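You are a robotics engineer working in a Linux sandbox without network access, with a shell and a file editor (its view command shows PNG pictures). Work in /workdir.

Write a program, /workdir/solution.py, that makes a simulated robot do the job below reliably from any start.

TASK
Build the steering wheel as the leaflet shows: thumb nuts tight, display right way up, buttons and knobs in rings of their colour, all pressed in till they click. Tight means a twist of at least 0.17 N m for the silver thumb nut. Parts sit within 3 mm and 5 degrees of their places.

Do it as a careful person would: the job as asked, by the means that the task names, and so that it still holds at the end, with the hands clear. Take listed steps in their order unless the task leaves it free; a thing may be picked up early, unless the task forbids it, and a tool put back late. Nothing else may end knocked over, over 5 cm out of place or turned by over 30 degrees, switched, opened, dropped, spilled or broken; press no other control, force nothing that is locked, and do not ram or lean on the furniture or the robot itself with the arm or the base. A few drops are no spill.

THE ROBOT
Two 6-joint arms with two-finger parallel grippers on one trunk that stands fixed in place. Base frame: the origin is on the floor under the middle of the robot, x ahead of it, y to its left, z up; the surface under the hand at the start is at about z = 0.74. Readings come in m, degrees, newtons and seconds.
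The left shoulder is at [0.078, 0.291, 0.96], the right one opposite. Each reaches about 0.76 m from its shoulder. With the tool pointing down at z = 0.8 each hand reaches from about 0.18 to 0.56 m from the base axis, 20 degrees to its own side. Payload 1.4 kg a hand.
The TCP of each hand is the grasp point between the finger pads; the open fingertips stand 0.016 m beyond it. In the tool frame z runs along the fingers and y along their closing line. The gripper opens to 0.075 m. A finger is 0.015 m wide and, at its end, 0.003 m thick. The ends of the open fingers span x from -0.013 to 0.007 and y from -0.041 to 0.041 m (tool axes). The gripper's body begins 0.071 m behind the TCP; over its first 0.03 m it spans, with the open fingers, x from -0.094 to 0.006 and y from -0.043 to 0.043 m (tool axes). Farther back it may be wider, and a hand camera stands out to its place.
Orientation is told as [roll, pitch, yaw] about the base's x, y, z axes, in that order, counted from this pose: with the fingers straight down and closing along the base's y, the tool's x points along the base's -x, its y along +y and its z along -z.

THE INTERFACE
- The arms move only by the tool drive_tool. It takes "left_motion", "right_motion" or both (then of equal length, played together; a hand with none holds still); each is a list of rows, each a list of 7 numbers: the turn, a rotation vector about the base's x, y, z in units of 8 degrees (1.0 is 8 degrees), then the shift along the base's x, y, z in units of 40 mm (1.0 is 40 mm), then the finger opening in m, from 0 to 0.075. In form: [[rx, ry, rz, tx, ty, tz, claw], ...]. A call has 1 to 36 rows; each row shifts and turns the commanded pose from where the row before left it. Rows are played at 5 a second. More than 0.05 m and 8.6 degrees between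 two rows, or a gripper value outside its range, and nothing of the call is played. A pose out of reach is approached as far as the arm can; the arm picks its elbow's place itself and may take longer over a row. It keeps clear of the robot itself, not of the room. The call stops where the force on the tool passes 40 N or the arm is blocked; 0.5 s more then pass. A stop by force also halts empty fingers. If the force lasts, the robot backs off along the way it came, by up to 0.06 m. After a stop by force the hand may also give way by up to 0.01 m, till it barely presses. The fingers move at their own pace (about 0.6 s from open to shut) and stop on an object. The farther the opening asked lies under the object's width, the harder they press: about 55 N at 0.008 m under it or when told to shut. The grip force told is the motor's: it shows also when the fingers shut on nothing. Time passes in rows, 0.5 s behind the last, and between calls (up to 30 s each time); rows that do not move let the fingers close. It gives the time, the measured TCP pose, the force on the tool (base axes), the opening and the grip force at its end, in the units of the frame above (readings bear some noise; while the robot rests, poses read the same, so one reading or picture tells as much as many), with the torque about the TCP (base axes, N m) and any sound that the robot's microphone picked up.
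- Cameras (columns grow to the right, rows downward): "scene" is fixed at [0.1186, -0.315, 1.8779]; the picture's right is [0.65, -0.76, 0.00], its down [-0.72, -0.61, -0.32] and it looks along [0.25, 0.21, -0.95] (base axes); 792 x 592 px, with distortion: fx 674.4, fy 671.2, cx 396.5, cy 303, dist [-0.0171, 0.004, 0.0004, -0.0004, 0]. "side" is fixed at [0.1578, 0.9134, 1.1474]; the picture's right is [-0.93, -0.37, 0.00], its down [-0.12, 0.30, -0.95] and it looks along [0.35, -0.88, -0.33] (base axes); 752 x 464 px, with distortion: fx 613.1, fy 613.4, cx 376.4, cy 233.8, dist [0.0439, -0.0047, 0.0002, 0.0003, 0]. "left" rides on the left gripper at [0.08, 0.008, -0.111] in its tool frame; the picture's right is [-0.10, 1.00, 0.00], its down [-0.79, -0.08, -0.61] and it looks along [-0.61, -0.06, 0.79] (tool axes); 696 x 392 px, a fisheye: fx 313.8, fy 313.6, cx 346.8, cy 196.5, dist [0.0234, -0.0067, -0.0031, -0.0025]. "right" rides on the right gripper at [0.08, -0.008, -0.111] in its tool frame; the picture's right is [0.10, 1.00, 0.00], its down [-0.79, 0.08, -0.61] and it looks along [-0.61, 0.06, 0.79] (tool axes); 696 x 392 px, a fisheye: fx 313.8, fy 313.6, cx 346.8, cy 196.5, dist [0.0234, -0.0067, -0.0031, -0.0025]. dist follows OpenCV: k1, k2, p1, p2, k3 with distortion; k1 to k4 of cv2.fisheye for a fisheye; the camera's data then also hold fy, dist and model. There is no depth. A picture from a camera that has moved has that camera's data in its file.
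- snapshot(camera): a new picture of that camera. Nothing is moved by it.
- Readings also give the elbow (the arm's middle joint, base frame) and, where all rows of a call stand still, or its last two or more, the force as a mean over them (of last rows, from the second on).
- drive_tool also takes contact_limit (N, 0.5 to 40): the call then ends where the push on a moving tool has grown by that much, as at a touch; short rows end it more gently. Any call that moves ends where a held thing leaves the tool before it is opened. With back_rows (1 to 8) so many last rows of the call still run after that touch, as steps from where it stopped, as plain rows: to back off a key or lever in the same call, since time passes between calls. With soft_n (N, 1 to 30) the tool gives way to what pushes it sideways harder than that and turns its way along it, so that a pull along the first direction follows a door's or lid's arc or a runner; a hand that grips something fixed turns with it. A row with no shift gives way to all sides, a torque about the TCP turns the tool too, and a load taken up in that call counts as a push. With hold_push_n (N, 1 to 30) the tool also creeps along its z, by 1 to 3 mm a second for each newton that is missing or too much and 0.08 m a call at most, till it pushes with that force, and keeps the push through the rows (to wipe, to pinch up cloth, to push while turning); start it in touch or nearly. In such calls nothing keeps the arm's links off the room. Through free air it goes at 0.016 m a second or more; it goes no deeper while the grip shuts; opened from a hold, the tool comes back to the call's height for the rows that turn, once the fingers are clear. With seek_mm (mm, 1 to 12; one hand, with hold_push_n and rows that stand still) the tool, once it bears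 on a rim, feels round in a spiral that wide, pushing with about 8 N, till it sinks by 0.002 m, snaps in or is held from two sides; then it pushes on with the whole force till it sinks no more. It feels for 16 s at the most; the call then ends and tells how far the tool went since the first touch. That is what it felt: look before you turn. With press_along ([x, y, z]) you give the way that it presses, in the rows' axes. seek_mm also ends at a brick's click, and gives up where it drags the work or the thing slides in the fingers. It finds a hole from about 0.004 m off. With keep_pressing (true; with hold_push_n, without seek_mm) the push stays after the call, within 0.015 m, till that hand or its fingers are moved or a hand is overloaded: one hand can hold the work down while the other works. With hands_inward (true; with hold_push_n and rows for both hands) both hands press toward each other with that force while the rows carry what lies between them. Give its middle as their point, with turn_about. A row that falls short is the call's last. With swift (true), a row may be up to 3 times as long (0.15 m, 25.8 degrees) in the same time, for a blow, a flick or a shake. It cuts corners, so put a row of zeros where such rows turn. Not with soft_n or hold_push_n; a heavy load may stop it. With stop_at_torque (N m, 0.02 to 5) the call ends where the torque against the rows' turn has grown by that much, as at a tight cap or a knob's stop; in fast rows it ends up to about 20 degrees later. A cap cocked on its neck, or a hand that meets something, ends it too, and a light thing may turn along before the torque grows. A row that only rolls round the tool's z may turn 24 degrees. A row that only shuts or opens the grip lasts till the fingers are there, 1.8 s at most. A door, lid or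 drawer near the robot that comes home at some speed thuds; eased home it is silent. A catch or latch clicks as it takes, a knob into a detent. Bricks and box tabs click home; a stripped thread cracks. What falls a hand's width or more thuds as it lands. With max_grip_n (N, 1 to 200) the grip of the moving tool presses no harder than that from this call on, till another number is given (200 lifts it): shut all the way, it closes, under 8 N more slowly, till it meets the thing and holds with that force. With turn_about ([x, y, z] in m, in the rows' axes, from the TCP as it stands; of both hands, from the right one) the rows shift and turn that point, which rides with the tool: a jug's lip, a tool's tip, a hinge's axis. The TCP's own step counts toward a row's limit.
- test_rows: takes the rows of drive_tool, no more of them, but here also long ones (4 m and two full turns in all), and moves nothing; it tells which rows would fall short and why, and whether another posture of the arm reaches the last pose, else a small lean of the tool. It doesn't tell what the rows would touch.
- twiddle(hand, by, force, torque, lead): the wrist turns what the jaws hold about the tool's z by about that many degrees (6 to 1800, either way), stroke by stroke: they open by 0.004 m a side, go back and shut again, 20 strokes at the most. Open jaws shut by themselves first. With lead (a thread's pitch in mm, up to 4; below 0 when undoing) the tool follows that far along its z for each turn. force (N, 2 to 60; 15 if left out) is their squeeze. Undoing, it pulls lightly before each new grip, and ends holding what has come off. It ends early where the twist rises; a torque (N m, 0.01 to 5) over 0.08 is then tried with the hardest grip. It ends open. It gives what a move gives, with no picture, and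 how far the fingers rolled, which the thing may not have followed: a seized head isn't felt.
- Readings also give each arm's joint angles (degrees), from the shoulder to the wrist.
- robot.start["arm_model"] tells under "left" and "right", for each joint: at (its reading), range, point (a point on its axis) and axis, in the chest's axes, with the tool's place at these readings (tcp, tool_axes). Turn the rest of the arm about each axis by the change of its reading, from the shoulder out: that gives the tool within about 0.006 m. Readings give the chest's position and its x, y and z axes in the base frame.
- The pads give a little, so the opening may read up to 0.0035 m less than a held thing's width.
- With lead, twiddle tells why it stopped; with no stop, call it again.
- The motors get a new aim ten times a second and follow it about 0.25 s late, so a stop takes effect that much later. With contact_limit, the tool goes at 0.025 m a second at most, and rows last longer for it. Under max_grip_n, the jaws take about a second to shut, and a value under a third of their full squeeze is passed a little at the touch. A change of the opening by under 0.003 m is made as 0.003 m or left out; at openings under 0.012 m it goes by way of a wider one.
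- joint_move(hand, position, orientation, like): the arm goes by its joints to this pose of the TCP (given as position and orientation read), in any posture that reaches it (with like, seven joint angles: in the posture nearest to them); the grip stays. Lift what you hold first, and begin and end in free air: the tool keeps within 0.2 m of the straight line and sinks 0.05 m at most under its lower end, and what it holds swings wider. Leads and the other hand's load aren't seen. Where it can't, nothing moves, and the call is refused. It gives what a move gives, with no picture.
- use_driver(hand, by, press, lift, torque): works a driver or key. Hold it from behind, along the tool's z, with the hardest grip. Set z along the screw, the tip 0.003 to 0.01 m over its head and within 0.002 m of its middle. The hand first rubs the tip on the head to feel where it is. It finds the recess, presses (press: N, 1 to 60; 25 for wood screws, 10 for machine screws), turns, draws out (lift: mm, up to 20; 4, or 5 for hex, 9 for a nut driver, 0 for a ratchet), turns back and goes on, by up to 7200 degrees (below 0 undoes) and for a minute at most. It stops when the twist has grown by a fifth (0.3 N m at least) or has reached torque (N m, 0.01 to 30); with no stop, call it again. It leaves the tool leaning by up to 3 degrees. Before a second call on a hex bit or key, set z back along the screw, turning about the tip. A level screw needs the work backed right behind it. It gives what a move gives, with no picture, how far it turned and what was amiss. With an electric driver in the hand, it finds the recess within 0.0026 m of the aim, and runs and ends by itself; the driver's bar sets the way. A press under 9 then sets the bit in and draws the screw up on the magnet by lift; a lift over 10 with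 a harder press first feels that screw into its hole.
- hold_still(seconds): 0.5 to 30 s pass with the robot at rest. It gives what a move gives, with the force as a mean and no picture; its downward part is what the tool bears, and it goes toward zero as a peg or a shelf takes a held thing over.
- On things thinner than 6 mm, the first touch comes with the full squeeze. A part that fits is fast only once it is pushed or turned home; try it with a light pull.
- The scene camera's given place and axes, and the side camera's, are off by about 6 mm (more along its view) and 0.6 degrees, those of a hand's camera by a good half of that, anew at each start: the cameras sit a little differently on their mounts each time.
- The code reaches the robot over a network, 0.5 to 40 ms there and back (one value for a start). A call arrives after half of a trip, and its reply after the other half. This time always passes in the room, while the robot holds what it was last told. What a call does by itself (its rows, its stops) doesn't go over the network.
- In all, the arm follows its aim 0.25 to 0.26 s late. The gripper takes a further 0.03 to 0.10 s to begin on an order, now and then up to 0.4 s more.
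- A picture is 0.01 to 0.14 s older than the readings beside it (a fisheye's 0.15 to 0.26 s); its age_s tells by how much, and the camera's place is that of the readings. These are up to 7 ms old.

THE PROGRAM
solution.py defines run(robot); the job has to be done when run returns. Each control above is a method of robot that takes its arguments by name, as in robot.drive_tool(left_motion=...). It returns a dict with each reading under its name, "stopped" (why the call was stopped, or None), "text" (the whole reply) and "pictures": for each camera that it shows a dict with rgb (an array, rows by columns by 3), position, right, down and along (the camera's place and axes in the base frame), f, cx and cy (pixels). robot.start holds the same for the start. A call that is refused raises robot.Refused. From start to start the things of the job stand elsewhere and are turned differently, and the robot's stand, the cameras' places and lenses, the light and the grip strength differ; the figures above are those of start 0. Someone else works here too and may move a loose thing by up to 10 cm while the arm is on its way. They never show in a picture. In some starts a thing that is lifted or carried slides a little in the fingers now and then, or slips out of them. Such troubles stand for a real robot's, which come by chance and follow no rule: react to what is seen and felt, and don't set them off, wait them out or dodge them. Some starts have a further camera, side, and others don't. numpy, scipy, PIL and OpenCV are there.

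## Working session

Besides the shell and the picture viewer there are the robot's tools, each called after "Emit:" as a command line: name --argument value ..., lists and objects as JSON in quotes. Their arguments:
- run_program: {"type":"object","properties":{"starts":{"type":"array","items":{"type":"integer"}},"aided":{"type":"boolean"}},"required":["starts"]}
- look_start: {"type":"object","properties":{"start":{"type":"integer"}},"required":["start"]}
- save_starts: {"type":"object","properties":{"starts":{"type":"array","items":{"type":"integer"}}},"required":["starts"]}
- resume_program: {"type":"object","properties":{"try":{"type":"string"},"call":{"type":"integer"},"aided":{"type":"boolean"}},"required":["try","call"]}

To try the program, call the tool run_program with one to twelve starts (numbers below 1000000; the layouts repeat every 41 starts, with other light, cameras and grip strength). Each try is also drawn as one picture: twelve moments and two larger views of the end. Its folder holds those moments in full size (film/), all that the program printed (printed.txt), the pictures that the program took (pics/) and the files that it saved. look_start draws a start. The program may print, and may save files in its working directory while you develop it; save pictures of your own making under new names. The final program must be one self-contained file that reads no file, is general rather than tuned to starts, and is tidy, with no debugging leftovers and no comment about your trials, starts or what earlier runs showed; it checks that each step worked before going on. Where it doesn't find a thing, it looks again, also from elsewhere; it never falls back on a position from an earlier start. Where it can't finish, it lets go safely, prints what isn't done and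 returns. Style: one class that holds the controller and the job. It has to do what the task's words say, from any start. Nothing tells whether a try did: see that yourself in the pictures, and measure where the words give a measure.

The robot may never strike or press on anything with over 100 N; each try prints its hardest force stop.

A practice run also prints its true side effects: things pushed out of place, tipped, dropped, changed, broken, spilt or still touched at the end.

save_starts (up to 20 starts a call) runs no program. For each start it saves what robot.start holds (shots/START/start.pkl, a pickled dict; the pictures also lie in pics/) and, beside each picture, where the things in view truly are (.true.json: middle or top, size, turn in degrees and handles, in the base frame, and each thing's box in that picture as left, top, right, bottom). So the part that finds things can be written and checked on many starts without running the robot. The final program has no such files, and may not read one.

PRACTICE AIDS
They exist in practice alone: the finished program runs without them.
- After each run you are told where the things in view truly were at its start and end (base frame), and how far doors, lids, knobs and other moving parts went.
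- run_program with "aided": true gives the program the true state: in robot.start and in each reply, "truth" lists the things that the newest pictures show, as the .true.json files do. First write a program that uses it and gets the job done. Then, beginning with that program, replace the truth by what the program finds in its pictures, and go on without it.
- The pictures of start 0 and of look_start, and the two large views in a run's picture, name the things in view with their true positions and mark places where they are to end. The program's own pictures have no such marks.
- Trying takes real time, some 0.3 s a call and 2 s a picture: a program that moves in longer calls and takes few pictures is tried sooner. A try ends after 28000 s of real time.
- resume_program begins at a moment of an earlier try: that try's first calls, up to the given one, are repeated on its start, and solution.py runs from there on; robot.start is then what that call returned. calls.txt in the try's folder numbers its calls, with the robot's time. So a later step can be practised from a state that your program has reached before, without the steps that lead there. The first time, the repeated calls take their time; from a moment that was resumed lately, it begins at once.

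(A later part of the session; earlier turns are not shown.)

Emit:
run_program --starts '[328,329,330,331,332,333,334,335,336,337,338,339]' --aided false

```text
start 328: the program ran to its end; ended at 2039 s after 999 calls; force stops 0; side effects: none; picture: runs/044_start328/film.png
truly, at the start (base frame, m): shift paddle bar middle [0.327, 0.292, 0.764], turned -74.0 degrees; wheel spacer middle [0.337, -0.379, 0.747], turned -5.0 degrees; steering wheel plate middle [0.522, 0.268, 0.764], turned -104.0 degrees; clamp plate middle [0.229, -0.356, 0.744], turned -53.0 degrees; silver thumb nut middle [0.353, 0.045, 0.746], turned 146.0 degrees; silver thumb nut middle [0.361, -0.024, 0.746], turned -61.0 degrees; silver thumb nut middle [0.375, -0.159, 0.746], turned -78.0 degrees; red push button middle [0.213, -0.041, 0.749], turned 163.0 degrees; yellow push button middle [0.338, 0.093, 0.749], turned -95.0 degrees; white push button middle [0.343, -0.082, 0.749], turned -3.0 degrees; green push button middle [0.252, -0.003, 0.749], turned 5.0 degrees; orange push button middle [0.35, -0.272, 0.749], turned 16.0 degrees; blue push button middle [0.288, -0.021, 0.758], turned -90.0 degrees; purple rotary knob middle [0.46, -0.385, 0.755], turned -90.0 degrees; gold rotary knob middle [0.536, -0.503, 0.751], turned -2.0 degrees; dash display middle [0.527, -0.415, 0.756], turned -90.0 degrees
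truly, at the end (base frame, m): shift paddle bar middle [0.487, -0.045, 0.782], turned -89.0 degrees; wheel spacer middle [0.479, -0.045, 0.791], turned -90.0 degrees; steering wheel plate middle [0.498, -0.045, 0.8], turned -89.0 degrees; clamp plate middle [0.479, -0.045, 0.806], turned -90.0 degrees; silver thumb nut middle [0.461, -0.045, 0.816], turned 70.0 degrees; silver thumb nut middle [0.497, -0.018, 0.816], turned -84.0 degrees; silver thumb nut middle [0.497, -0.072, 0.816], turned -78.0 degrees; red push button middle [0.548, 0.053, 0.803], turned 145.0 degrees; yellow push button middle [0.558, 0.02, 0.803], turned 127.0 degrees; white push button middle [0.522, 0.017, 0.803], turned -85.0 degrees; green push button middle [0.55, -0.143, 0.803], turned -153.0 degrees; orange push button middle [0.559, -0.11, 0.803], turned 160.0 degrees; blue push button middle [0.523, -0.107, 0.803], turned -117.0 degrees; purple rotary knob middle [0.45, 0.008, 0.805], turned -24.0 degrees; gold rotary knob middle [0.451, -0.1, 0.805], turned 52.0 degrees; dash display middle [0.549, -0.045, 0.806], turned -90.0 degrees
Trouble: the spacer slipped out of the fingers.
The steering wheel is built.

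start 329: the program ran to its end; ended at 1770 s after 955 calls; force stops 0; side effects: none; picture: runs/044_start329/film.png
truly, at the start (base frame, m): shift paddle bar middle [0.543, -0.164, 0.764], turned -120.0 degrees; wheel spacer middle [0.187, -0.449, 0.747], turned -52.0 degrees; steering wheel plate middle [0.681, -0.26, 0.764], turned -137.0 degrees; clamp plate middle [0.116, -0.534, 0.744], turned -86.0 degrees; silver thumb nut middle [0.372, -0.331, 0.746], turned -78.0 degrees; silver thumb nut middle [0.308, -0.381, 0.746], turned 69.0 degrees; silver thumb nut middle [0.277, -0.416, 0.746], turned 120.0 degrees; red push button middle [0.296, -0.323, 0.758], turned -135.0 degrees; yellow push button middle [0.428, -0.142, 0.749], turned 23.0 degrees; white push button middle [0.262, -0.357, 0.758], turned -135.0 degrees; green push button middle [0.347, -0.197, 0.749], turned -151.0 degrees; orange push button middle [0.19, -0.365, 0.749], turned 157.0 degrees; blue push button middle [0.255, -0.275, 0.749], turned -105.0 degrees; purple rotary knob middle [0.208, -0.632, 0.755], turned -124.0 degrees; gold rotary knob middle [0.05, -0.751, 0.751], turned -102.0 degrees; dash display middle [0.246, -0.695, 0.756], turned -124.0 degrees
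truly, at the end (base frame, m): shift paddle bar middle [0.454, -0.446, 0.782], turned -135.0 degrees; wheel spacer middle [0.448, -0.441, 0.791], turned -135.0 degrees; steering wheel plate middle [0.462, -0.454, 0.8], turned -135.0 degrees; clamp plate middle [0.448, -0.441, 0.806], turned -135.0 degrees; silver thumb nut middle [0.442, -0.473, 0.816], turned -108.0 degrees; silver thumb nut middle [0.48, -0.435, 0.816], turned 68.0 degrees; silver thumb nut middle [0.436, -0.429, 0.816], turned 121.0 degrees; red push button middle [0.568, -0.421, 0.803], turned 120.0 degrees; yellow push button middle [0.551, -0.452, 0.803], turned -123.0 degrees; white push button middle [0.524, -0.428, 0.803], turned -30.0 degrees; green push button middle [0.429, -0.56, 0.803], turned -180.0 degrees; orange push button middle [0.459, -0.543, 0.803], turned -116.0 degrees; blue push button middle [0.436, -0.516, 0.803], turned -180.0 degrees; purple rotary knob middle [0.467, -0.383, 0.805], turned -84.0 degrees; gold rotary knob middle [0.391, -0.459, 0.805], turned -99.0 degrees; dash display middle [0.498, -0.49, 0.806], turned -135.0 degrees
Trouble: the spacer does not show under the fingers.
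The steering wheel is built.

start 330: the program ran to its end; ended at 2425 s after 1184 calls; force stops 2, the hardest at 43 N; side effects: none; picture: runs/044_start330/film.png
truly, at the start (base frame, m): shift paddle bar middle [0.411, 0.355, 0.764], turned -103.0 degrees; wheel spacer middle [0.461, -0.336, 0.747], turned 77.0 degrees; steering wheel plate middle [0.583, 0.29, 0.764], turned -87.0 degrees; clamp plate middle [0.358, -0.271, 0.744], turned -119.0 degrees; silver thumb nut middle [0.489, 0.085, 0.746], turned -157.0 degrees; silver thumb nut middle [0.462, -0.108, 0.746], turned -86.0 degrees; silver thumb nut middle [0.486, 0.023, 0.746], turned 170.0 degrees; red push button middle [0.394, -0.05, 0.758], turned 137.0 degrees; yellow push button middle [0.356, 0.224, 0.749], turned 88.0 degrees; white push button middle [0.337, -0.102, 0.749], turned 132.0 degrees; green push button middle [0.317, 0.162, 0.749], turned -175.0 degrees; orange push button middle [0.388, -0.175, 0.749], turned 63.0 degrees; blue push button middle [0.392, 0.048, 0.758], turned -89.0 degrees; purple rotary knob middle [0.586, -0.336, 0.755], turned -108.0 degrees; gold rotary knob middle [0.432, -0.437, 0.751], turned 143.0 degrees; dash display middle [0.64, -0.386, 0.756], turned -108.0 degrees
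truly, at the end (base frame, m): shift paddle bar middle [0.587, 0.004, 0.782], turned -90.0 degrees; wheel spacer middle [0.579, 0.005, 0.791], turned -90.0 degrees; steering wheel plate middle [0.598, 0.004, 0.8], turned -90.0 degrees; clamp plate middle [0.579, 0.004, 0.806], turned -90.0 degrees; silver thumb nut middle [0.597, 0.032, 0.816], turned 180.0 degrees; silver thumb nut middle [0.597, -0.022, 0.816], turned -80.0 degrees; silver thumb nut middle [0.561, 0.005, 0.816], turned 142.0 degrees; red push button middle [0.649, 0.103, 0.803], turned 175.0 degrees; yellow push button middle [0.659, 0.07, 0.803], turned 173.0 degrees; white push button middle [0.623, 0.066, 0.803], turned 116.0 degrees; green push button middle [0.65, -0.094, 0.802], turned -130.0 degrees; orange push button middle [0.66, -0.06, 0.803], turned -83.0 degrees; blue push button middle [0.624, -0.058, 0.803], turned -112.0 degrees; purple rotary knob middle [0.551, 0.058, 0.805], turned -82.0 degrees; gold rotary knob middle [0.552, -0.05, 0.805], turned -169.0 degrees; dash display middle [0.649, 0.005, 0.806], turned -90.0 degrees
The steering wheel is built.

start 331: the program ran to its end; ended at 2344 s after 1224 calls; force stops 0; side effects: none; picture: runs/044_start331/film.png
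truly, at the start (base frame, m): shift paddle bar middle [0.292, 0.155, 0.764], turned -99.0 degrees; wheel spacer middle [0.587, -0.221, 0.747], turned -112.0 degrees; steering wheel plate middle [0.523, 0.098, 0.764], turned -104.0 degrees; clamp plate middle [0.297, -0.367, 0.744], turned -179.0 degrees; silver thumb nut middle [0.376, -0.041, 0.746], turned -34.0 degrees; silver thumb nut middle [0.383, -0.125, 0.746], turned -38.0 degrees; silver thumb nut middle [0.379, -0.22, 0.746], turned 73.0 degrees; red push button middle [0.329, -0.213, 0.749], turned -47.0 degrees; yellow push button middle [0.381, 0.086, 0.749], turned -117.0 degrees; white push button middle [0.353, -0.267, 0.749], turned -71.0 degrees; green push button middle [0.213, -0.211, 0.749], turned 53.0 degrees; orange push button middle [0.245, -0.283, 0.749], turned 1.0 degrees; blue push button middle [0.252, -0.147, 0.749], turned -67.0 degrees; purple rotary knob middle [0.416, -0.458, 0.755], turned -86.0 degrees; gold rotary knob middle [0.439, -0.616, 0.751], turned 74.0 degrees; dash display middle [0.63, -0.486, 0.752], turned 104.0 degrees
truly, at the end (base frame, m): shift paddle bar middle [0.487, -0.146, 0.782], turned -90.0 degrees; wheel spacer middle [0.479, -0.145, 0.791], turned -90.0 degrees; steering wheel plate middle [0.498, -0.145, 0.8], turned -90.0 degrees; clamp plate middle [0.479, -0.145, 0.806], turned -90.0 degrees; silver thumb nut middle [0.497, -0.172, 0.816], turned -56.0 degrees; silver thumb nut middle [0.461, -0.145, 0.816], turned -38.0 degrees; silver thumb nut middle [0.497, -0.118, 0.816], turned 62.0 degrees; red push button middle [0.549, -0.047, 0.803], turned -179.0 degrees; yellow push button middle [0.559, -0.08, 0.803], turned 119.0 degrees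; white push button middle [0.523, -0.083, 0.803], turned -177.0 degrees; green push button middle [0.549, -0.243, 0.803], turned -76.0 degrees; orange push button middle [0.559, -0.21, 0.803], turned -133.0 degrees; blue push button middle [0.523, -0.207, 0.803], turned -163.0 degrees; purple rotary knob middle [0.451, -0.09, 0.805], turned -34.0 degrees; gold rotary knob middle [0.451, -0.198, 0.805], turned 129.0 degrees; dash display middle [0.549, -0.145, 0.806], turned -90.0 degrees
Trouble: the thumb nut 1 is not tight.
Trouble: the green button slipped out of the fingers.
Trouble: the green button does not go in.
The steering wheel is built.

start 332: the program ran to its end; ended at 3001 s after 1524 calls; force stops 4, the hardest at 45 N; side effects: none; picture: runs/044_start332/film.png
truly, at the start (base frame, m): shift paddle bar middle [0.441, 0.242, 0.764], turned -88.0 degrees; wheel spacer middle [0.671, -0.007, 0.747], turned 119.0 degrees; steering wheel plate middle [0.601, 0.27, 0.764], turned -89.0 degrees; clamp plate middle [0.431, -0.319, 0.744], turned -54.0 degrees; silver thumb nut middle [0.443, 0.062, 0.746], turned 126.0 degrees; silver thumb nut middle [0.438, -0.108, 0.746], turned 178.0 degrees; silver thumb nut middle [0.488, -0.061, 0.746], turned 23.0 degrees; red push button middle [0.348, -0.071, 0.749], turned -128.0 degrees; yellow push button middle [0.353, 0.159, 0.749], turned 23.0 degrees; white push button middle [0.337, -0.115, 0.749], turned 84.0 degrees; green push button middle [0.333, 0.038, 0.749], turned 48.0 degrees; orange push button middle [0.329, -0.262, 0.749], turned -80.0 degrees; blue push button middle [0.318, -0.007, 0.749], turned 70.0 degrees; purple rotary knob middle [0.556, -0.386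, 0.755], turned -91.0 degrees; gold rotary knob middle [0.498, -0.516, 0.751], turned -28.0 degrees; dash display middle [0.623, -0.417, 0.756], turned -91.0 degrees
truly, at the end (base frame, m): shift paddle bar middle [0.587, -0.045, 0.782], turned -91.0 degrees; wheel spacer middle [0.579, -0.045, 0.791], turned -90.0 degrees; steering wheel plate middle [0.598, -0.046, 0.8], turned -90.0 degrees; clamp plate middle [0.578, -0.045, 0.806], turned -90.0 degrees; silver thumb nut middle [0.597, -0.072, 0.816], turned 89.0 degrees; silver thumb nut middle [0.561, -0.045, 0.816], turned 166.0 degrees; silver thumb nut middle [0.597, -0.018, 0.816], turned 47.0 degrees; red push button middle [0.649, 0.053, 0.803], turned 156.0 degrees; yellow push button middle [0.659, 0.02, 0.803], turned -86.0 degrees; white push button middle [0.623, 0.017, 0.803], turned 169.0 degrees; green push button middle [0.65, -0.143, 0.803], turned 176.0 degrees; orange push button middle [0.66, -0.11, 0.803], turned -136.0 degrees; blue push button middle [0.624, -0.107, 0.803], turned -179.0 degrees; purple rotary knob middle [0.551, 0.008, 0.805], turned -57.0 degrees; gold rotary knob middle [0.552, -0.1, 0.805], turned 7.0 degrees; dash display middle [0.649, -0.045, 0.806], turned -90.0 degrees
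Trouble: the spacer slipped out of the fingers.
Trouble: the white button did not click.
Trouble: the yellow button did not click.
Trouble: the yellow button did not click.
Trouble: the yellow button did not click.
Trouble: the yellow button is held askew.
Trouble: the display slipped out of the fingers.
Trouble: the display has turned in the fingers.
The steering wheel is built.

start 333: the program ran to its end; ended at 2365 s after 1219 calls; force stops 0; side effects: none; picture: runs/044_start333/film.png
truly, at the start (base frame, m): shift paddle bar middle [0.281, 0.182, 0.764], turned -112.0 degrees; wheel spacer middle [0.474, -0.6, 0.747], turned 71.0 degrees; steering wheel plate middle [0.511, 0.249, 0.764], turned -93.0 degrees; clamp plate middle [0.377, -0.356, 0.744], turned -61.0 degrees; silver thumb nut middle [0.366, 0.011, 0.746], turned 135.0 degrees; silver thumb nut middle [0.386, -0.093, 0.746], turned -132.0 degrees; silver thumb nut middle [0.344, -0.273, 0.746], turned 97.0 degrees; red push button middle [0.222, -0.129, 0.749], turned -85.0 degrees; yellow push button middle [0.288, 0.025, 0.758], turned -90.0 degrees; white push button middle [0.325, -0.191, 0.749], turned -58.0 degrees; green push button middle [0.235, -0.052, 0.749], turned 117.0 degrees; orange push button middle [0.389, -0.275, 0.749], turned -9.0 degrees; blue push button middle [0.327, -0.067, 0.749], turned 89.0 degrees; purple rotary knob middle [0.499, -0.417, 0.755], turned -76.0 degrees; gold rotary knob middle [0.372, -0.434, 0.751], turned 25.0 degrees; dash display middle [0.571, -0.431, 0.756], turned -76.0 degrees
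truly, at the end (base frame, m): shift paddle bar middle [0.487, -0.096, 0.782], turned -90.0 degrees; wheel spacer middle [0.478, -0.095, 0.791], turned -90.0 degrees; steering wheel plate middle [0.498, -0.096, 0.8], turned -90.0 degrees; clamp plate middle [0.48, -0.095, 0.806], turned -90.0 degrees; silver thumb nut middle [0.497, -0.122, 0.816], turned 94.0 degrees; silver thumb nut middle [0.461, -0.095, 0.816], turned -134.0 degrees; silver thumb nut middle [0.497, -0.068, 0.816], turned 122.0 degrees; red push button middle [0.548, 0.003, 0.803], turned 160.0 degrees; yellow push button middle [0.559, -0.03, 0.803], turned -123.0 degrees; white push button middle [0.523, -0.034, 0.803], turned 122.0 degrees; green push button middle [0.549, -0.193, 0.803], turned 144.0 degrees; orange push button middle [0.559, -0.16, 0.803], turned -140.0 degrees; blue push button middle [0.523, -0.158, 0.803], turned 69.0 degrees; purple rotary knob middle [0.451, -0.042, 0.805], turned -31.0 degrees; gold rotary knob middle [0.451, -0.15, 0.805], turned 57.0 degrees; dash display middle [0.549, -0.095, 0.806], turned -90.0 degrees
Trouble: something is in the way under the right grip.
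Trouble: something is in the way under the right grip.
Trouble: the thumb nut 1 is not tight.
Trouble: the blue button slipped out of the fingers.
Trouble: the blue button slipped out of the fingers.
Trouble: the right grip is held askew.
The steering wheel is built.

start 334: the program ran to its end; ended at 2215 s after 1105 calls; force stops 0; side effects: none; picture: runs/044_start334/film.png
truly, at the start (base frame, m): shift paddle bar middle [0.309, 0.341, 0.764], turned -61.0 degrees; wheel spacer middle [0.337, -0.269, 0.747], turned -162.0 degrees; steering wheel plate middle [0.532, 0.327, 0.764], turned -70.0 degrees; clamp plate middle [0.377, -0.398, 0.744], turned -2.0 degrees; silver thumb nut middle [0.375, 0.152, 0.746], turned 150.0 degrees; silver thumb nut middle [0.34, 0.011, 0.746], turned 93.0 degrees; silver thumb nut middle [0.345, -0.098, 0.746], turned -101.0 degrees; red push button middle [0.238, -0.004, 0.749], turned 94.0 degrees; yellow push button middle [0.241, 0.086, 0.749], turned 42.0 degrees; white push button middle [0.346, -0.049, 0.749], turned -151.0 degrees; green push button middle [0.319, 0.079, 0.749], turned 7.0 degrees; orange push button middle [0.324, -0.162, 0.749], turned -174.0 degrees; blue push button middle [0.22, 0.132, 0.749], turned 134.0 degrees; purple rotary knob middle [0.483, -0.311, 0.755], turned -84.0 degrees; gold rotary knob middle [0.446, -0.53, 0.751], turned 167.0 degrees; dash display middle [0.552, -0.335, 0.756], turned -84.0 degrees
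truly, at the end (base frame, m): shift paddle bar middle [0.487, 0.004, 0.782], turned -90.0 degrees; wheel spacer middle [0.479, 0.005, 0.791], turned -90.0 degrees; steering wheel plate middle [0.498, 0.004, 0.8], turned -90.0 degrees; clamp plate middle [0.48, 0.005, 0.806], turned -90.0 degrees; silver thumb nut middle [0.461, 0.005, 0.816], turned 125.0 degrees; silver thumb nut middle [0.497, -0.022, 0.816], turned 74.0 degrees; silver thumb nut middle [0.497, 0.032, 0.816], turned -83.0 degrees; red push button middle [0.549, 0.102, 0.803], turned 149.0 degrees; yellow push button middle [0.559, 0.069, 0.803], turned 177.0 degrees; white push button middle [0.523, 0.066, 0.802], turned 177.0 degrees; green push button middle [0.549, -0.094, 0.803], turned 155.0 degrees; orange push button middle [0.559, -0.061, 0.803], turned -106.0 degrees; blue push button middle [0.523, -0.058, 0.803], turned -171.0 degrees; purple rotary knob middle [0.451, 0.058, 0.805], turned -44.0 degrees; gold rotary knob middle [0.451, -0.05, 0.805], turned -138.0 degrees; dash display middle [0.549, 0.004, 0.806], turned -90.0 degrees
The steering wheel is built.

start 335: the program ran to its end; ended at 2581 s after 1287 calls; force stops 0; side effects: none; picture: runs/044_start335/film.png
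truly, at the start (base frame, m): shift paddle bar middle [0.372, 0.211, 0.764], turned -90.0 degrees; wheel spacer middle [0.317, -0.322, 0.747], turned 42.0 degrees; steering wheel plate middle [0.58, 0.234, 0.764], turned -81.0 degrees; clamp plate middle [0.411, -0.363, 0.744], turned -89.0 degrees; silver thumb nut middle [0.412, 0.012, 0.746], turned -80.0 degrees; silver thumb nut middle [0.436, -0.097, 0.746], turned -95.0 degrees; silver thumb nut middle [0.416, -0.19, 0.746], turned 42.0 degrees; red push button middle [0.292, -0.047, 0.749], turned -165.0 degrees; yellow push button middle [0.451, 0.104, 0.749], turned -163.0 degrees; white push button middle [0.284, -0.247, 0.749], turned -101.0 degrees; green push button middle [0.338, -0.023, 0.758], turned -90.0 degrees; orange push button middle [0.434, -0.27, 0.749], turned -156.0 degrees; blue push button middle [0.41, -0.139, 0.749], turned -74.0 degrees; purple rotary knob middle [0.506, -0.442, 0.755], turned -96.0 degrees; gold rotary knob middle [0.406, -0.473, 0.751], turned -170.0 degrees; dash display middle [0.57, -0.479, 0.756], turned -96.0 degrees
truly, at the end (base frame, m): shift paddle bar middle [0.537, -0.095, 0.782], turned -90.0 degrees; wheel spacer middle [0.529, -0.095, 0.791], turned -90.0 degrees; steering wheel plate middle [0.548, -0.096, 0.8], turned -90.0 degrees; clamp plate middle [0.529, -0.095, 0.806], turned -90.0 degrees; silver thumb nut middle [0.511, -0.095, 0.816], turned -118.0 degrees; silver thumb nut middle [0.547, -0.068, 0.816], turned -66.0 degrees; silver thumb nut middle [0.547, -0.122, 0.816], turned 48.0 degrees; red push button middle [0.599, 0.002, 0.803], turned -176.0 degrees; yellow push button middle [0.609, -0.031, 0.803], turned 175.0 degrees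; white push button middle [0.573, -0.034, 0.803], turned 164.0 degrees; green push button middle [0.599, -0.194, 0.803], turned -125.0 degrees; orange push button middle [0.609, -0.161, 0.803], turned -149.0 degrees; blue push button middle [0.573, -0.158, 0.803], turned -166.0 degrees; purple rotary knob middle [0.501, -0.042, 0.805], turned -52.0 degrees; gold rotary knob middle [0.501, -0.15, 0.805], turned -132.0 degrees; dash display middle [0.599, -0.096, 0.806], turned -90.0 degrees
Trouble: the thumb nut 1 does not show under the fingers.
Trouble: the display slipped out of the fingers.
Trouble: the fingers met something beside the right grip.
Trouble: the fingers met something beside the right grip.
Trouble: the fingers did not shut on the right grip.
Trouble: something is in the way under the right grip.
Trouble: the right grip does not show under the fingers.
Trouble: the right grip does not show under the fingers.
Trouble: the right grip does not show under the fingers.
Trouble: the right grip does not show under the fingers.
Trouble: the fingers did not shut on the right grip.
Trouble: the fingers did not shut on the right grip.
Trouble: the right grip does not show under the fingers.
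Trouble: the right grip does not show under the fingers.
Trouble: the right grip does not show under the fingers.
Not done: right grip.

start 336: the program ran to its end; ended at 2291 s after 1187 calls; force stops 1, the hardest at 42 N; side effects: none; picture: runs/044_start336/film.png
truly, at the start (base frame, m): shift paddle bar middle [0.222, 0.227, 0.764], turned -116.0 degrees; wheel spacer middle [0.303, -0.296, 0.747], turned 97.0 degrees; steering wheel plate middle [0.541, 0.141, 0.764], turned -90.0 degrees; clamp plate middle [0.614, -0.485, 0.744], turned -112.0 degrees; silver thumb nut middle [0.33, -0.044, 0.746], turned -40.0 degrees; silver thumb nut middle [0.334, -0.11, 0.746], turned -106.0 degrees; silver thumb nut middle [0.31, -0.186, 0.746], turned 64.0 degrees; red push button middle [0.245, -0.088, 0.758], turned -91.0 degrees; yellow push button middle [0.183, 0.076, 0.749], turned -27.0 degrees; white push button middle [0.187, -0.143, 0.749], turned -79.0 degrees; green push button middle [0.192, -0.004, 0.749], turned -31.0 degrees; orange push button middle [0.2, -0.345, 0.749], turned 72.0 degrees; blue push button middle [0.184, -0.078, 0.749], turned -26.0 degrees; purple rotary knob middle [0.41, -0.435, 0.755], turned -90.0 degrees; gold rotary knob middle [0.303, -0.504, 0.751], turned -133.0 degrees; dash display middle [0.477, -0.465, 0.756], turned -90.0 degrees
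truly, at the end (base frame, m): shift paddle bar middle [0.437, -0.095, 0.782], turned -90.0 degrees; wheel spacer middle [0.429, -0.096, 0.791], turned -89.0 degrees; steering wheel plate middle [0.448, -0.095, 0.8], turned -90.0 degrees; clamp plate middle [0.429, -0.095, 0.806], turned -90.0 degrees; silver thumb nut middle [0.447, -0.122, 0.816], turned -114.0 degrees; silver thumb nut middle [0.411, -0.095, 0.816], turned -145.0 degrees; silver thumb nut middle [0.447, -0.068, 0.816], turned 48.0 degrees; red push button middle [0.499, 0.003, 0.803], turned -48.0 degrees; yellow push button middle [0.509, -0.03, 0.803], turned 131.0 degrees; white push button middle [0.473, -0.033, 0.803], turned 124.0 degrees; green push button middle [0.499, -0.193, 0.803], turned 19.0 degrees; orange push button middle [0.509, -0.16, 0.803], turned -85.0 degrees; blue push button middle [0.473, -0.157, 0.803], turned 167.0 degrees; purple rotary knob middle [0.401, -0.041, 0.805], turned -35.0 degrees; gold rotary knob middle [0.401, -0.149, 0.805], turned -62.0 degrees; dash display middle [0.499, -0.095, 0.806], turned -90.0 degrees
Trouble: the orange button has turned in the fingers.
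The steering wheel is built.

start 337: the program ran to its end; ended at 2579 s after 1318 calls; force stops 0; side effects: none; picture: runs/044_start337/film.png
truly, at the start (base frame, m): shift paddle bar middle [0.339, 0.228, 0.764], turned -80.0 degrees; wheel spacer middle [0.326, -0.391, 0.747], turned 16.0 degrees; steering wheel plate middle [0.571, 0.166, 0.764], turned -90.0 degrees; clamp plate middle [0.322, -0.56, 0.744], turned 86.0 degrees; silver thumb nut middle [0.418, -0.014, 0.746], turned 105.0 degrees; silver thumb nut middle [0.432, -0.112, 0.746], turned -81.0 degrees; silver thumb nut middle [0.438, -0.064, 0.746], turned -43.0 degrees; red push button middle [0.338, -0.119, 0.758], turned -90.0 degrees; yellow push button middle [0.378, 0.09, 0.749], turned 145.0 degrees; white push button middle [0.407, -0.174, 0.749], turned 162.0 degrees; green push button middle [0.282, -0.006, 0.749], turned 72.0 degrees; orange push button middle [0.424, -0.288, 0.749], turned 53.0 degrees; blue push button middle [0.287, -0.13, 0.749], turned 101.0 degrees; purple rotary knob middle [0.508, -0.443, 0.755], turned -88.0 degrees; gold rotary knob middle [0.51, -0.503, 0.755], turned -88.0 degrees; dash display middle [0.754, -0.359, 0.752], turned -155.0 degrees
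truly, at the end (base frame, m): shift paddle bar middle [0.536, -0.095, 0.782], turned -90.0 degrees; wheel spacer middle [0.529, -0.095, 0.791], turned -91.0 degrees; steering wheel plate middle [0.547, -0.095, 0.8], turned -90.0 degrees; clamp plate middle [0.529, -0.095, 0.806], turned -90.0 degrees; silver thumb nut middle [0.547, -0.068, 0.816], turned 86.0 degrees; silver thumb nut middle [0.547, -0.122, 0.816], turned -74.0 degrees; silver thumb nut middle [0.511, -0.095, 0.816], turned -50.0 degrees; red push button middle [0.598, 0.003, 0.803], turned -61.0 degrees; yellow push button middle [0.608, -0.03, 0.803], turned 121.0 degrees; white push button middle [0.572, -0.033, 0.803], turned -143.0 degrees; green push button middle [0.598, -0.193, 0.803], turned -154.0 degrees; orange push button middle [0.608, -0.16, 0.803], turned -164.0 degrees; blue push button middle [0.572, -0.157, 0.803], turned -164.0 degrees; purple rotary knob middle [0.5, -0.041, 0.805], turned -38.0 degrees; gold rotary knob middle [0.5, -0.149, 0.805], turned -53.0 degrees; dash display middle [0.598, -0.095, 0.806], turned -90.0 degrees
Trouble: the thumb nut 1 does not show under the fingers.
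Trouble: the thumb nut 2 is not tight.
Trouble: the thumb nut 3 is not tight.
Trouble: the green button does not show under the fingers.
Trouble: the gold knob slipped out of the fingers.
The steering wheel is built.

start 338: the program ran to its end; ended at 2352 s after 1165 calls; force stops 0; side effects: none; picture: runs/044_start338/film.png
truly, at the start (base frame, m): shift paddle bar middle [0.329, 0.342, 0.764], turned -105.0 degrees; wheel spacer middle [0.3, -0.243, 0.747], turned 16.0 degrees; steering wheel plate middle [0.57, 0.303, 0.764], turned -66.0 degrees; clamp plate middle [0.402, -0.201, 0.744], turned -158.0 degrees; silver thumb nut middle [0.389, 0.038, 0.746], turned 140.0 degrees; silver thumb nut middle [0.435, -0.035, 0.746], turned -23.0 degrees; silver thumb nut middle [0.387, -0.036, 0.746], turned 3.0 degrees; red push button middle [0.282, -0.019, 0.749], turned 85.0 degrees; yellow push button middle [0.386, 0.183, 0.749], turned -45.0 degrees; white push button middle [0.302, -0.171, 0.749], turned 127.0 degrees; green push button middle [0.338, 0.077, 0.758], turned -90.0 degrees; orange push button middle [0.338, -0.115, 0.758], turned -90.0 degrees; blue push button middle [0.294, 0.064, 0.749], turned 80.0 degrees; purple rotary knob middle [0.513, -0.336, 0.755], turned -83.0 degrees; gold rotary knob middle [0.382, -0.47, 0.751], turned 75.0 degrees; dash display middle [0.583, -0.359, 0.756], turned -83.0 degrees
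truly, at the end (base frame, m): shift paddle bar middle [0.537, 0.004, 0.782], turned -91.0 degrees; wheel spacer middle [0.53, 0.005, 0.791], turned -90.0 degrees; steering wheel plate middle [0.548, 0.005, 0.8], turned -90.0 degrees; clamp plate middle [0.528, 0.004, 0.806], turned -90.0 degrees; silver thumb nut middle [0.547, -0.022, 0.816], turned 133.0 degrees; silver thumb nut middle [0.511, 0.005, 0.816], turned -26.0 degrees; silver thumb nut middle [0.547, 0.032, 0.816], turned 13.0 degrees; red push button middle [0.598, 0.103, 0.803], turned 146.0 degrees; yellow push button middle [0.609, 0.07, 0.803], turned 121.0 degrees; white push button middle [0.573, 0.067, 0.803], turned 164.0 degrees; green push button middle [0.599, -0.093, 0.803], turned -125.0 degrees; orange push button middle [0.609, -0.06, 0.803], turned -149.0 degrees; blue push button middle [0.573, -0.057, 0.803], turned -162.0 degrees; purple rotary knob middle [0.501, 0.058, 0.805], turned -36.0 degrees; gold rotary knob middle [0.501, -0.05, 0.805], turned -129.0 degrees; dash display middle [0.599, 0.005, 0.806], turned -90.0 degrees
Trouble: the paddle bar has turned in the fingers.
Trouble: the thumb nut 3 is not tight.
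Trouble: the gold knob slipped out of the fingers.
Trouble: the left grip does not show under the fingers.
The steering wheel is built.

start 339: the program ran to its end; ended at 2453 s after 1208 calls; force stops 1, the hardest at 43 N; side effects: none; picture: runs/044_start339/film.png
truly, at the start (base frame, m): shift paddle bar middle [0.385, 0.2, 0.764], turned -52.0 degrees; wheel spacer middle [0.388, -0.33, 0.747], turned -165.0 degrees; steering wheel plate middle [0.596, 0.211, 0.764], turned -79.0 degrees; clamp plate middle [0.38, -0.451, 0.744], turned -150.0 degrees; silver thumb nut middle [0.461, 0.0, 0.746], turned -75.0 degrees; silver thumb nut middle [0.44, -0.075, 0.746], turned -117.0 degrees; silver thumb nut middle [0.488, -0.146, 0.746], turned -52.0 degrees; red push button middle [0.426, -0.15, 0.749], turned 178.0 degrees; yellow push button middle [0.324, 0.06, 0.749], turned 113.0 degrees; white push button middle [0.376, -0.253, 0.749], turned -86.0 degrees; green push button middle [0.388, -0.023, 0.758], turned -90.0 degrees; orange push button middle [0.451, -0.209, 0.749], turned -121.0 degrees; blue push button middle [0.346, -0.038, 0.749], turned 111.0 degrees; purple rotary knob middle [0.488, -0.401, 0.755], turned -86.0 degrees; gold rotary knob middle [0.742, -0.501, 0.751], turned 78.0 degrees; dash display middle [0.661, -0.423, 0.752], turned -55.0 degrees
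truly, at the end (base frame, m): shift paddle bar middle [0.588, -0.095, 0.782], turned -90.0 degrees; wheel spacer middle [0.579, -0.095, 0.791], turned -89.0 degrees; steering wheel plate middle [0.598, -0.095, 0.8], turned -90.0 degrees; clamp plate middle [0.578, -0.095, 0.806], turned -90.0 degrees; silver thumb nut middle [0.597, -0.122, 0.816], turned -98.0 degrees; silver thumb nut middle [0.597, -0.068, 0.816], turned -130.0 degrees; silver thumb nut middle [0.561, -0.095, 0.816], turned -42.0 degrees; red push button middle [0.649, 0.003, 0.803], turned -153.0 degrees; yellow push button middle [0.659, -0.03, 0.803], turned 132.0 degrees; white push button middle [0.623, -0.033, 0.803], turned -154.0 degrees; green push button middle [0.648, -0.193, 0.803], turned -109.0 degrees; orange push button middle [0.658, -0.16, 0.803], turned -171.0 degrees; blue push button middle [0.622, -0.157, 0.803], turned -176.0 degrees; purple rotary knob middle [0.551, -0.041, 0.805], turned -37.0 degrees; gold rotary knob middle [0.55, -0.149, 0.805], turned 166.0 degrees; dash display middle [0.649, -0.095, 0.806], turned -90.0 degrees
Trouble: the spacer does not show under the fingers.
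Trouble: the gold knob is held askew.
Trouble: the gold knob is held askew.
Trouble: the gold knob is held askew.
The steering wheel is built.
```

```bash
cd /workdir; cat dev/ends.py; ls runs/044_start335 runs/044_start335/film; ls runs/044_start335/pics | wc -l; head -5 runs/044_start335/calls.txt; python dev/ends.py 044
```

```text
"""ends.py run [starts]: the last moment of each try, cropped"""
import sys,glob,numpy as np
from PIL import Image, ImageDraw
run=sys.argv[1]; ds=sorted(glob.glob(f'/workdir/runs/{run}_start*'))
if sys.argv[2:]: ds=[d for d in ds if d.split('start')[-1] in sys.argv[2:]]
W,H=480,300; out=Image.new('RGB',(W*3,H*((len(ds)+2)//3)))
for i,d in enumerate(ds):
    im=Image.open(sorted(glob.glob(d+'/film/*'))[-1]).convert('RGB'); a=np.asarray(im).astype(int)
    red=(a[...,0]>150)&(a[...,1]<80)&(a[...,2]<80); red[:120]=0; red[330:]=0
    import cv2
    n,l,st,c=cv2.connectedComponentsWithStats(red.astype(np.uint8)); x,y=c[1+st[1:,4].argmax()] if n>1 else (320,250)
    t=im.crop((int(x-80),int(y-45),int(x+80),int(y+55))).resize((W,H),Image.LANCZOS); ImageDraw.Draw(t).text((4,4),d.split('start')[-1],fill=(255,0,0))
    out.paste(t,(W*(i%3),H*(i//3)))
out.save('/workdir/v/ends.png')
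runs/044_start335:
calls.txt
film
film.png
pics
printed.txt
solution.py

runs/044_start335/film:
00_0s.png
01_59s.png
02_156s.png
03_249s.png
04_386s.png
05_597s.png
06_917s.png
07_1134s.png
08_1402s.png
09_1728s.png
10_2335s.png
11_2581s.png
738
1 4.3 s drive_tool
2 8.4 s drive_tool
3 8.4 s snapshot
4 26.5 s drive_tool
5 26.5 s snapshot
```

View /workdir/runs/044_start335/film.png

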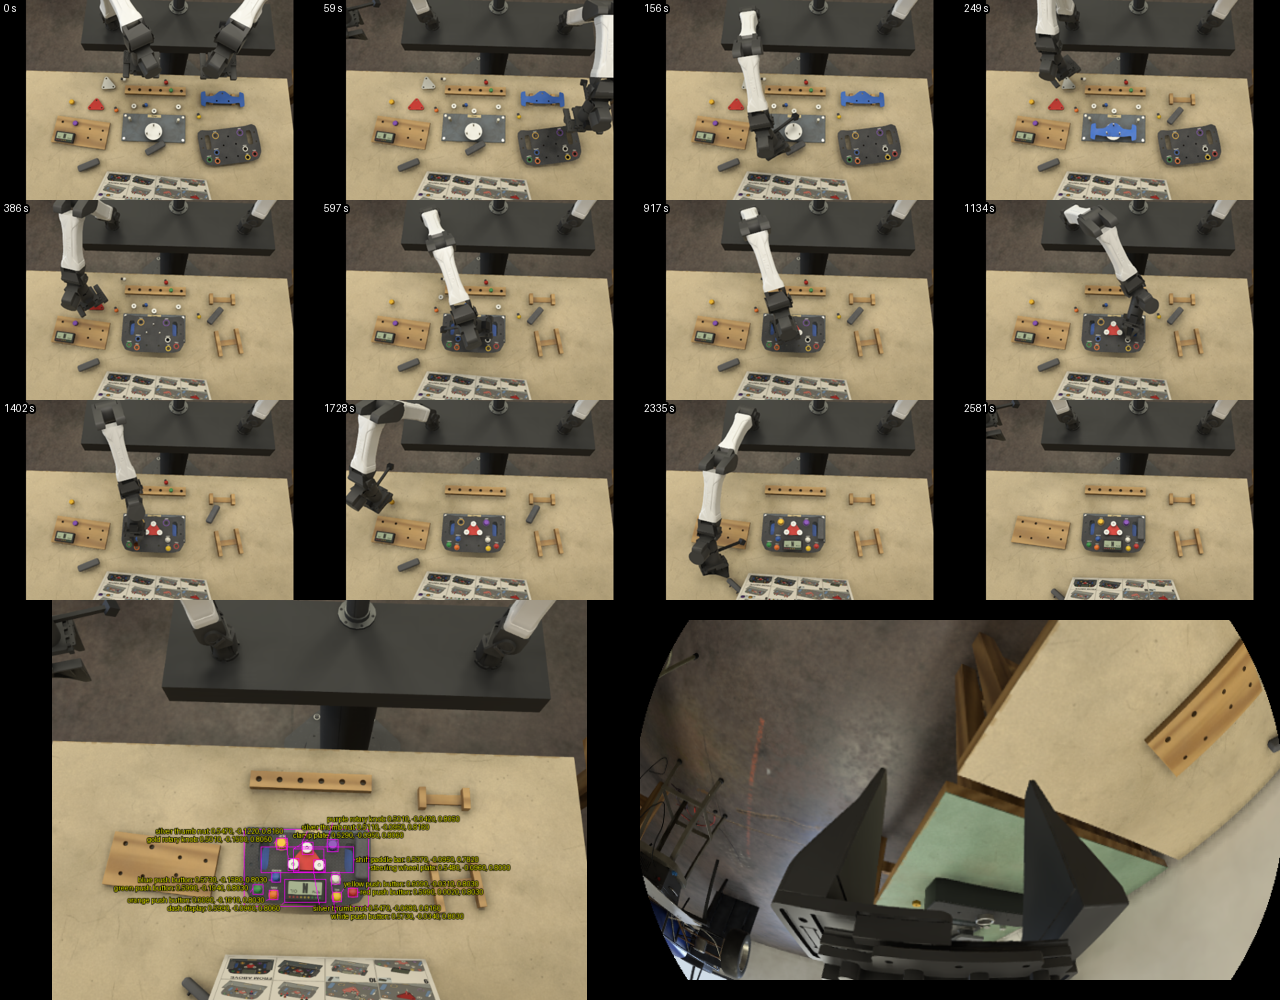

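View /workdir/v/ends.png

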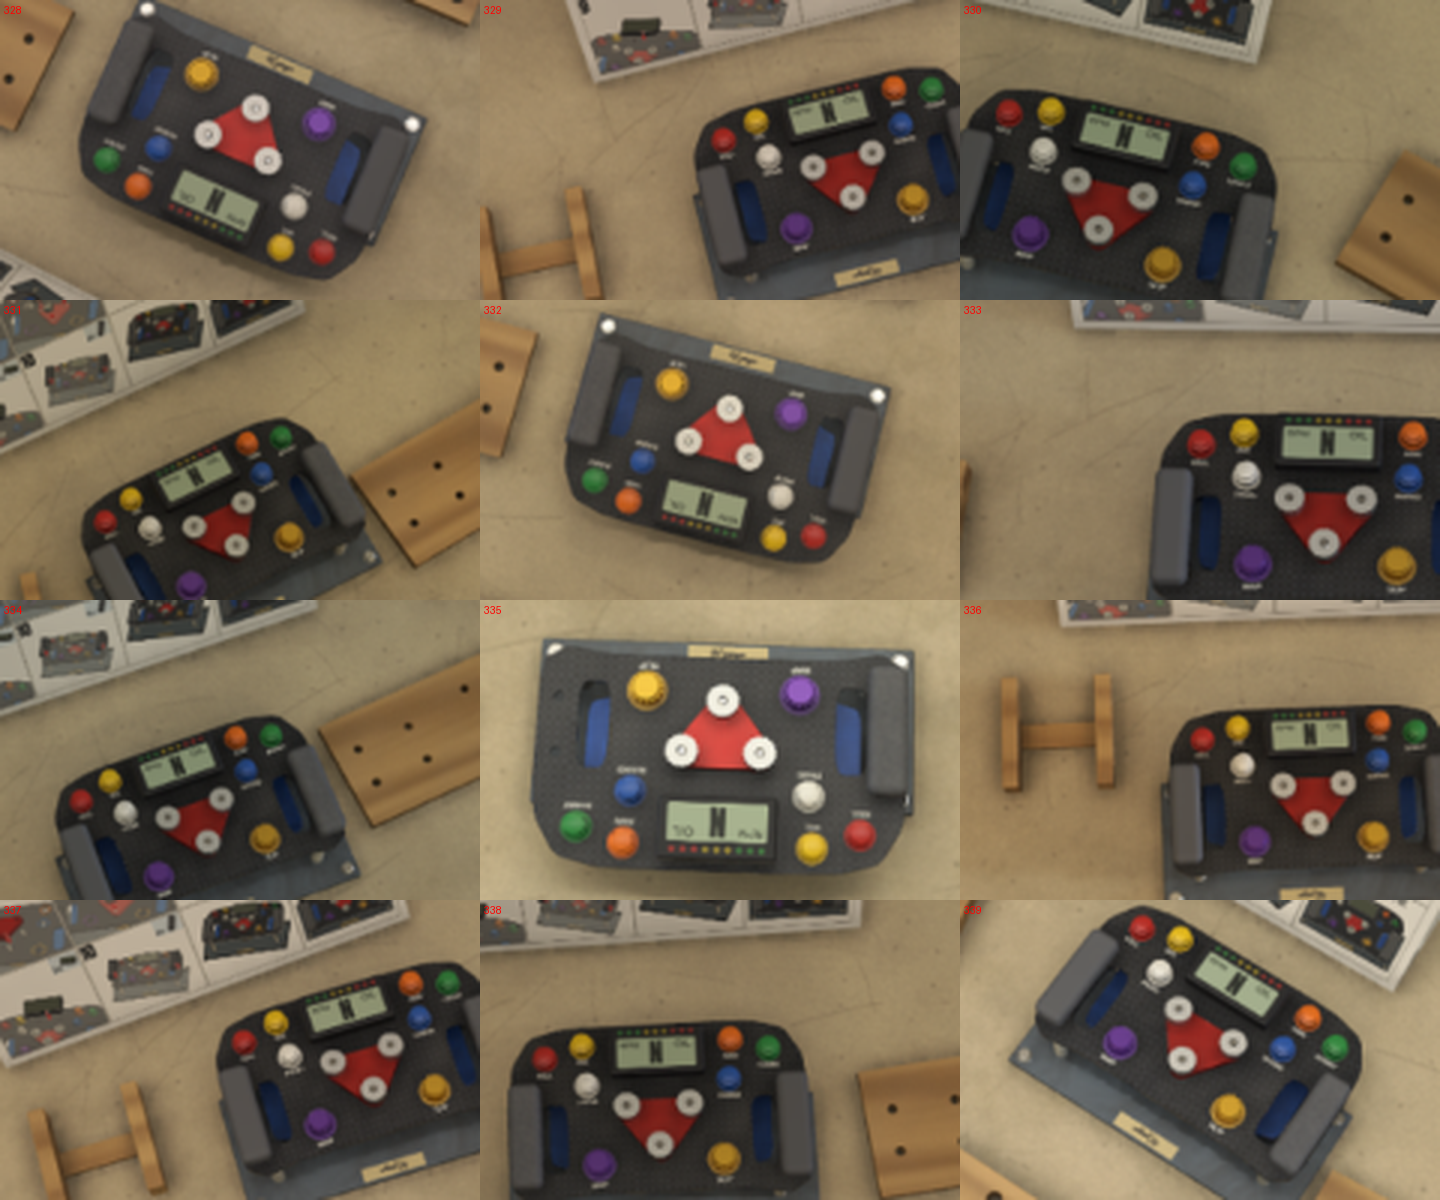

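```bash
cd /workdir; awk '$2>2170' runs/044_start335/calls.txt | awk '{printf "%s:%s:%s ", $1,$2,substr($4,1,1)}'; echo; ls runs/044_start335/pics | tail -190 | grep png | tr '\n' ' '
```

```text
1079:2170.1:d 1080:2170.1:s 1081:2172.6:d 1082:2174.8:d 1083:2176.5:d 1084:2182.2:d 1085:2183.4:h 1086:2183.4:s 1087:2185.8:d 1088:2187.9:d 1089:2189.6:d 1090:2190.5:d 1091:2192.3:d 1092:2195.8:d 1093:2197.0:h 1094:2197.0:s 1095:2200.3:d 1096:2200.3:s 1097:2203.6:d 1098:2206.1:d 1099:2207.3:h 1100:2207.4:s 1101:2210.1:d 1102:2211.3:h 1103:2211.4:s 1104:2213.4:h 1105:2214.6:h 1106:2214.6:s 1107:2217.1:d 1108:2220.5:d 1109:2221.7:h 1110:2221.7:s 1111:2225.5:d 1112:2225.5:s 1113:2228.5:d 1114:2231.1:d 1115:2231.1:s 1116:2233.4:h 1117:2233.4:s 1118:2235.9:d 1119:2239.3:d 1120:2240.5:h 1121:2240.5:s 1122:2244.2:d 1123:2244.2:s 1124:2247.1:d 1125:2249.6:d 1126:2249.7:s 1127:2251.6:h 1128:2251.7:s 1129:2254.1:d 1130:2257.4:d 1131:2258.7:h 1132:2258.7:s 1133:2262.5:d 1134:2263.7:h 1135:2263.7:s 1136:2267.4:d 1137:2269.9:d 1138:2269.9:s 1139:2272.3:h 1140:2272.3:s 1141:2274.8:d 1142:2278.1:d 1143:2279.3:h 1144:2279.3:s 1145:2283.5:d 1146:2284.7:h 1147:2284.7:s 1148:2289.5:d 1149:2293.9:d 1150:2293.9:s 1151:2296.5:d 1152:2296.5:s 1153:2298.3:d 1154:2300.4:d 1155:2302.2:d 1156:2303.5:d 1157:2305.0:d 1158:2306.7:d 1159:2312.1:d 1160:2313.8:d 1161:2318.6:d 1162:2318.6:s 1163:2322.2:d 1164:2323.4:h 1165:2323.4:s 1166:2325.8:d 1167:2328.3:d 1168:2328.4:s 1169:2330.4:d 1170:2330.4:s 1171:2332.1:d 1172:2333.8:d 1173:2334.7:d 1174:2335.8:d 1175:2337.6:d 1176:2341.0:d 1177:2341.0:s 1178:2343.6:d 1179:2343.6:s 1180:2345.9:d 1181:2348.7:d 1182:2349.9:h 1183:2349.9:s 1184:2352.6:d 1185:2353.8:h 1186:2353.8:s 1187:2355.9:d 1188:2357.7:d 1189:2359.2:d 1190:2360.3:d 1191:2362.1:d 1192:2363.3:h 1193:2363.3:s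 1194:2368.1:d 1195:2369.3:h 1196:2369.3:s 1197:2370.6:h 1198:2370.6:s 1199:2372.9:h 1200:2372.9:s 1201:2374.3:h 1202:2374.3:s 1203:2375.8:h 1204:2375.8:s 1205:2377.2:h 1206:2377.3:s 1207:2378.7:h 1208:2378.7:s 1209:2380.1:h 1210:2380.2:s 1211:2383.6:d 1212:2383.6:s 1213:2383.7:s 1214:2384.0:s 1215:2387.3:d 1216:2387.4:s 1217:2387.4:s 1218:2388.3:s 1219:2389.5:s 1220:2395.4:d 1221:2395.4:s 1222:2403.9:d 1223:2403.9:s 1224:2409.8:d 1225:2409.8:s 1226:2419.1:d 1227:2424.3:d 1228:2424.4:s 1229:2428.9:d 1230:2428.9:s 1231:2437.4:d 1232:2443.4:d 1233:2443.4:s 1234:2448.7:d 1235:2448.8:s 1236:2453.9:d 1237:2453.9:s 1238:2460.2:d 1239:2460.2:s 1240:2462.8:s 1241:2469.1:d 1242:2469.1:s 1243:2474.7:d 1244:2474.7:s 1245:2480.7:d 1246:2480.7:s 1247:2485.8:d 1248:2485.8:s 1249:2492.3:d 1250:2492.3:s 1251:2497.0:d 1252:2501.5:d 1253:2501.6:s 1254:2503.5:h 1255:2503.6:s 1256:2506.0:d 1257:2510.0:d 1258:2510.0:s 1259:2516.2:d 1260:2516.2:s 1261:2521.4:d 1262:2521.4:s 1263:2525.9:d 1264:2525.9:s 1265:2531.4:d 1266:2535.8:d 1267:2535.8:s 1268:2538.4:d 1269:2538.4:s 1270:2540.5:h 1271:2540.5:s 1272:2542.8:d 1273:2548.0:d 1274:2548.0:s 1275:2554.5:d 1276:2554.5:s 1277:2559.3:d 1278:2559.3:s 1279:2564.2:d 1280:2564.2:s 1281:2569.5:d 1282:2573.8:d 1283:2573.8:s 1284:2575.9:h 1285:2575.9:s 1286:2578.1:d 1287:2581.2:d 
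666_right.png 669_right.png 671_right.png 676_right.png 678_right.png 687_right.png 689_right.png 692_right.png 694_right.png 699_right.png 701_right.png 704_right.png 706_right.png 710_right.png 712_right.png 719_right.png 723_right.png 726_right.png 728_right.png 731_right.png 733_right.png 736_right.png 738_right.png 746_right.png 750_left.png 752_left.png 755_left.png 757_left.png 762_left.png 764_left.png 772_left.png 774_left.png 777_left.png 779_left.png 784_left.png 786_left.png 789_left.png 791_left.png 795_left.png 805_left.png 808_right.png 810_right.png 813_right.png 815_right.png 820_right.png 823_right.png 826_right.png 829_right.png 836_right.png 840_right.png 849_right.png 851_right.png 853_right.png 856_right.png 858_right.png 863_right.png 866_right.png 869_right.png 872_right.png 876_right.png 885_right.png 887_right.png 889_right.png 893_right.png 895_right.png 900_right.png 902_right.png 904_right.png 906_right.png 914_right.png 921_right.png 923_right.png 925_right.png 929_right.png 932_right.png 938_right.png 942_scene.png 945_right.png 947_right.png 951_right.png 954_right.png 960_right.png 962_right.png 969_right.png 971_right.png 974_right.png 976_right.png 981_right.png 983_right.png 985_right.png 987_right.png 992_right.png 994_right.png 997_right.png 999_right.png 
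```

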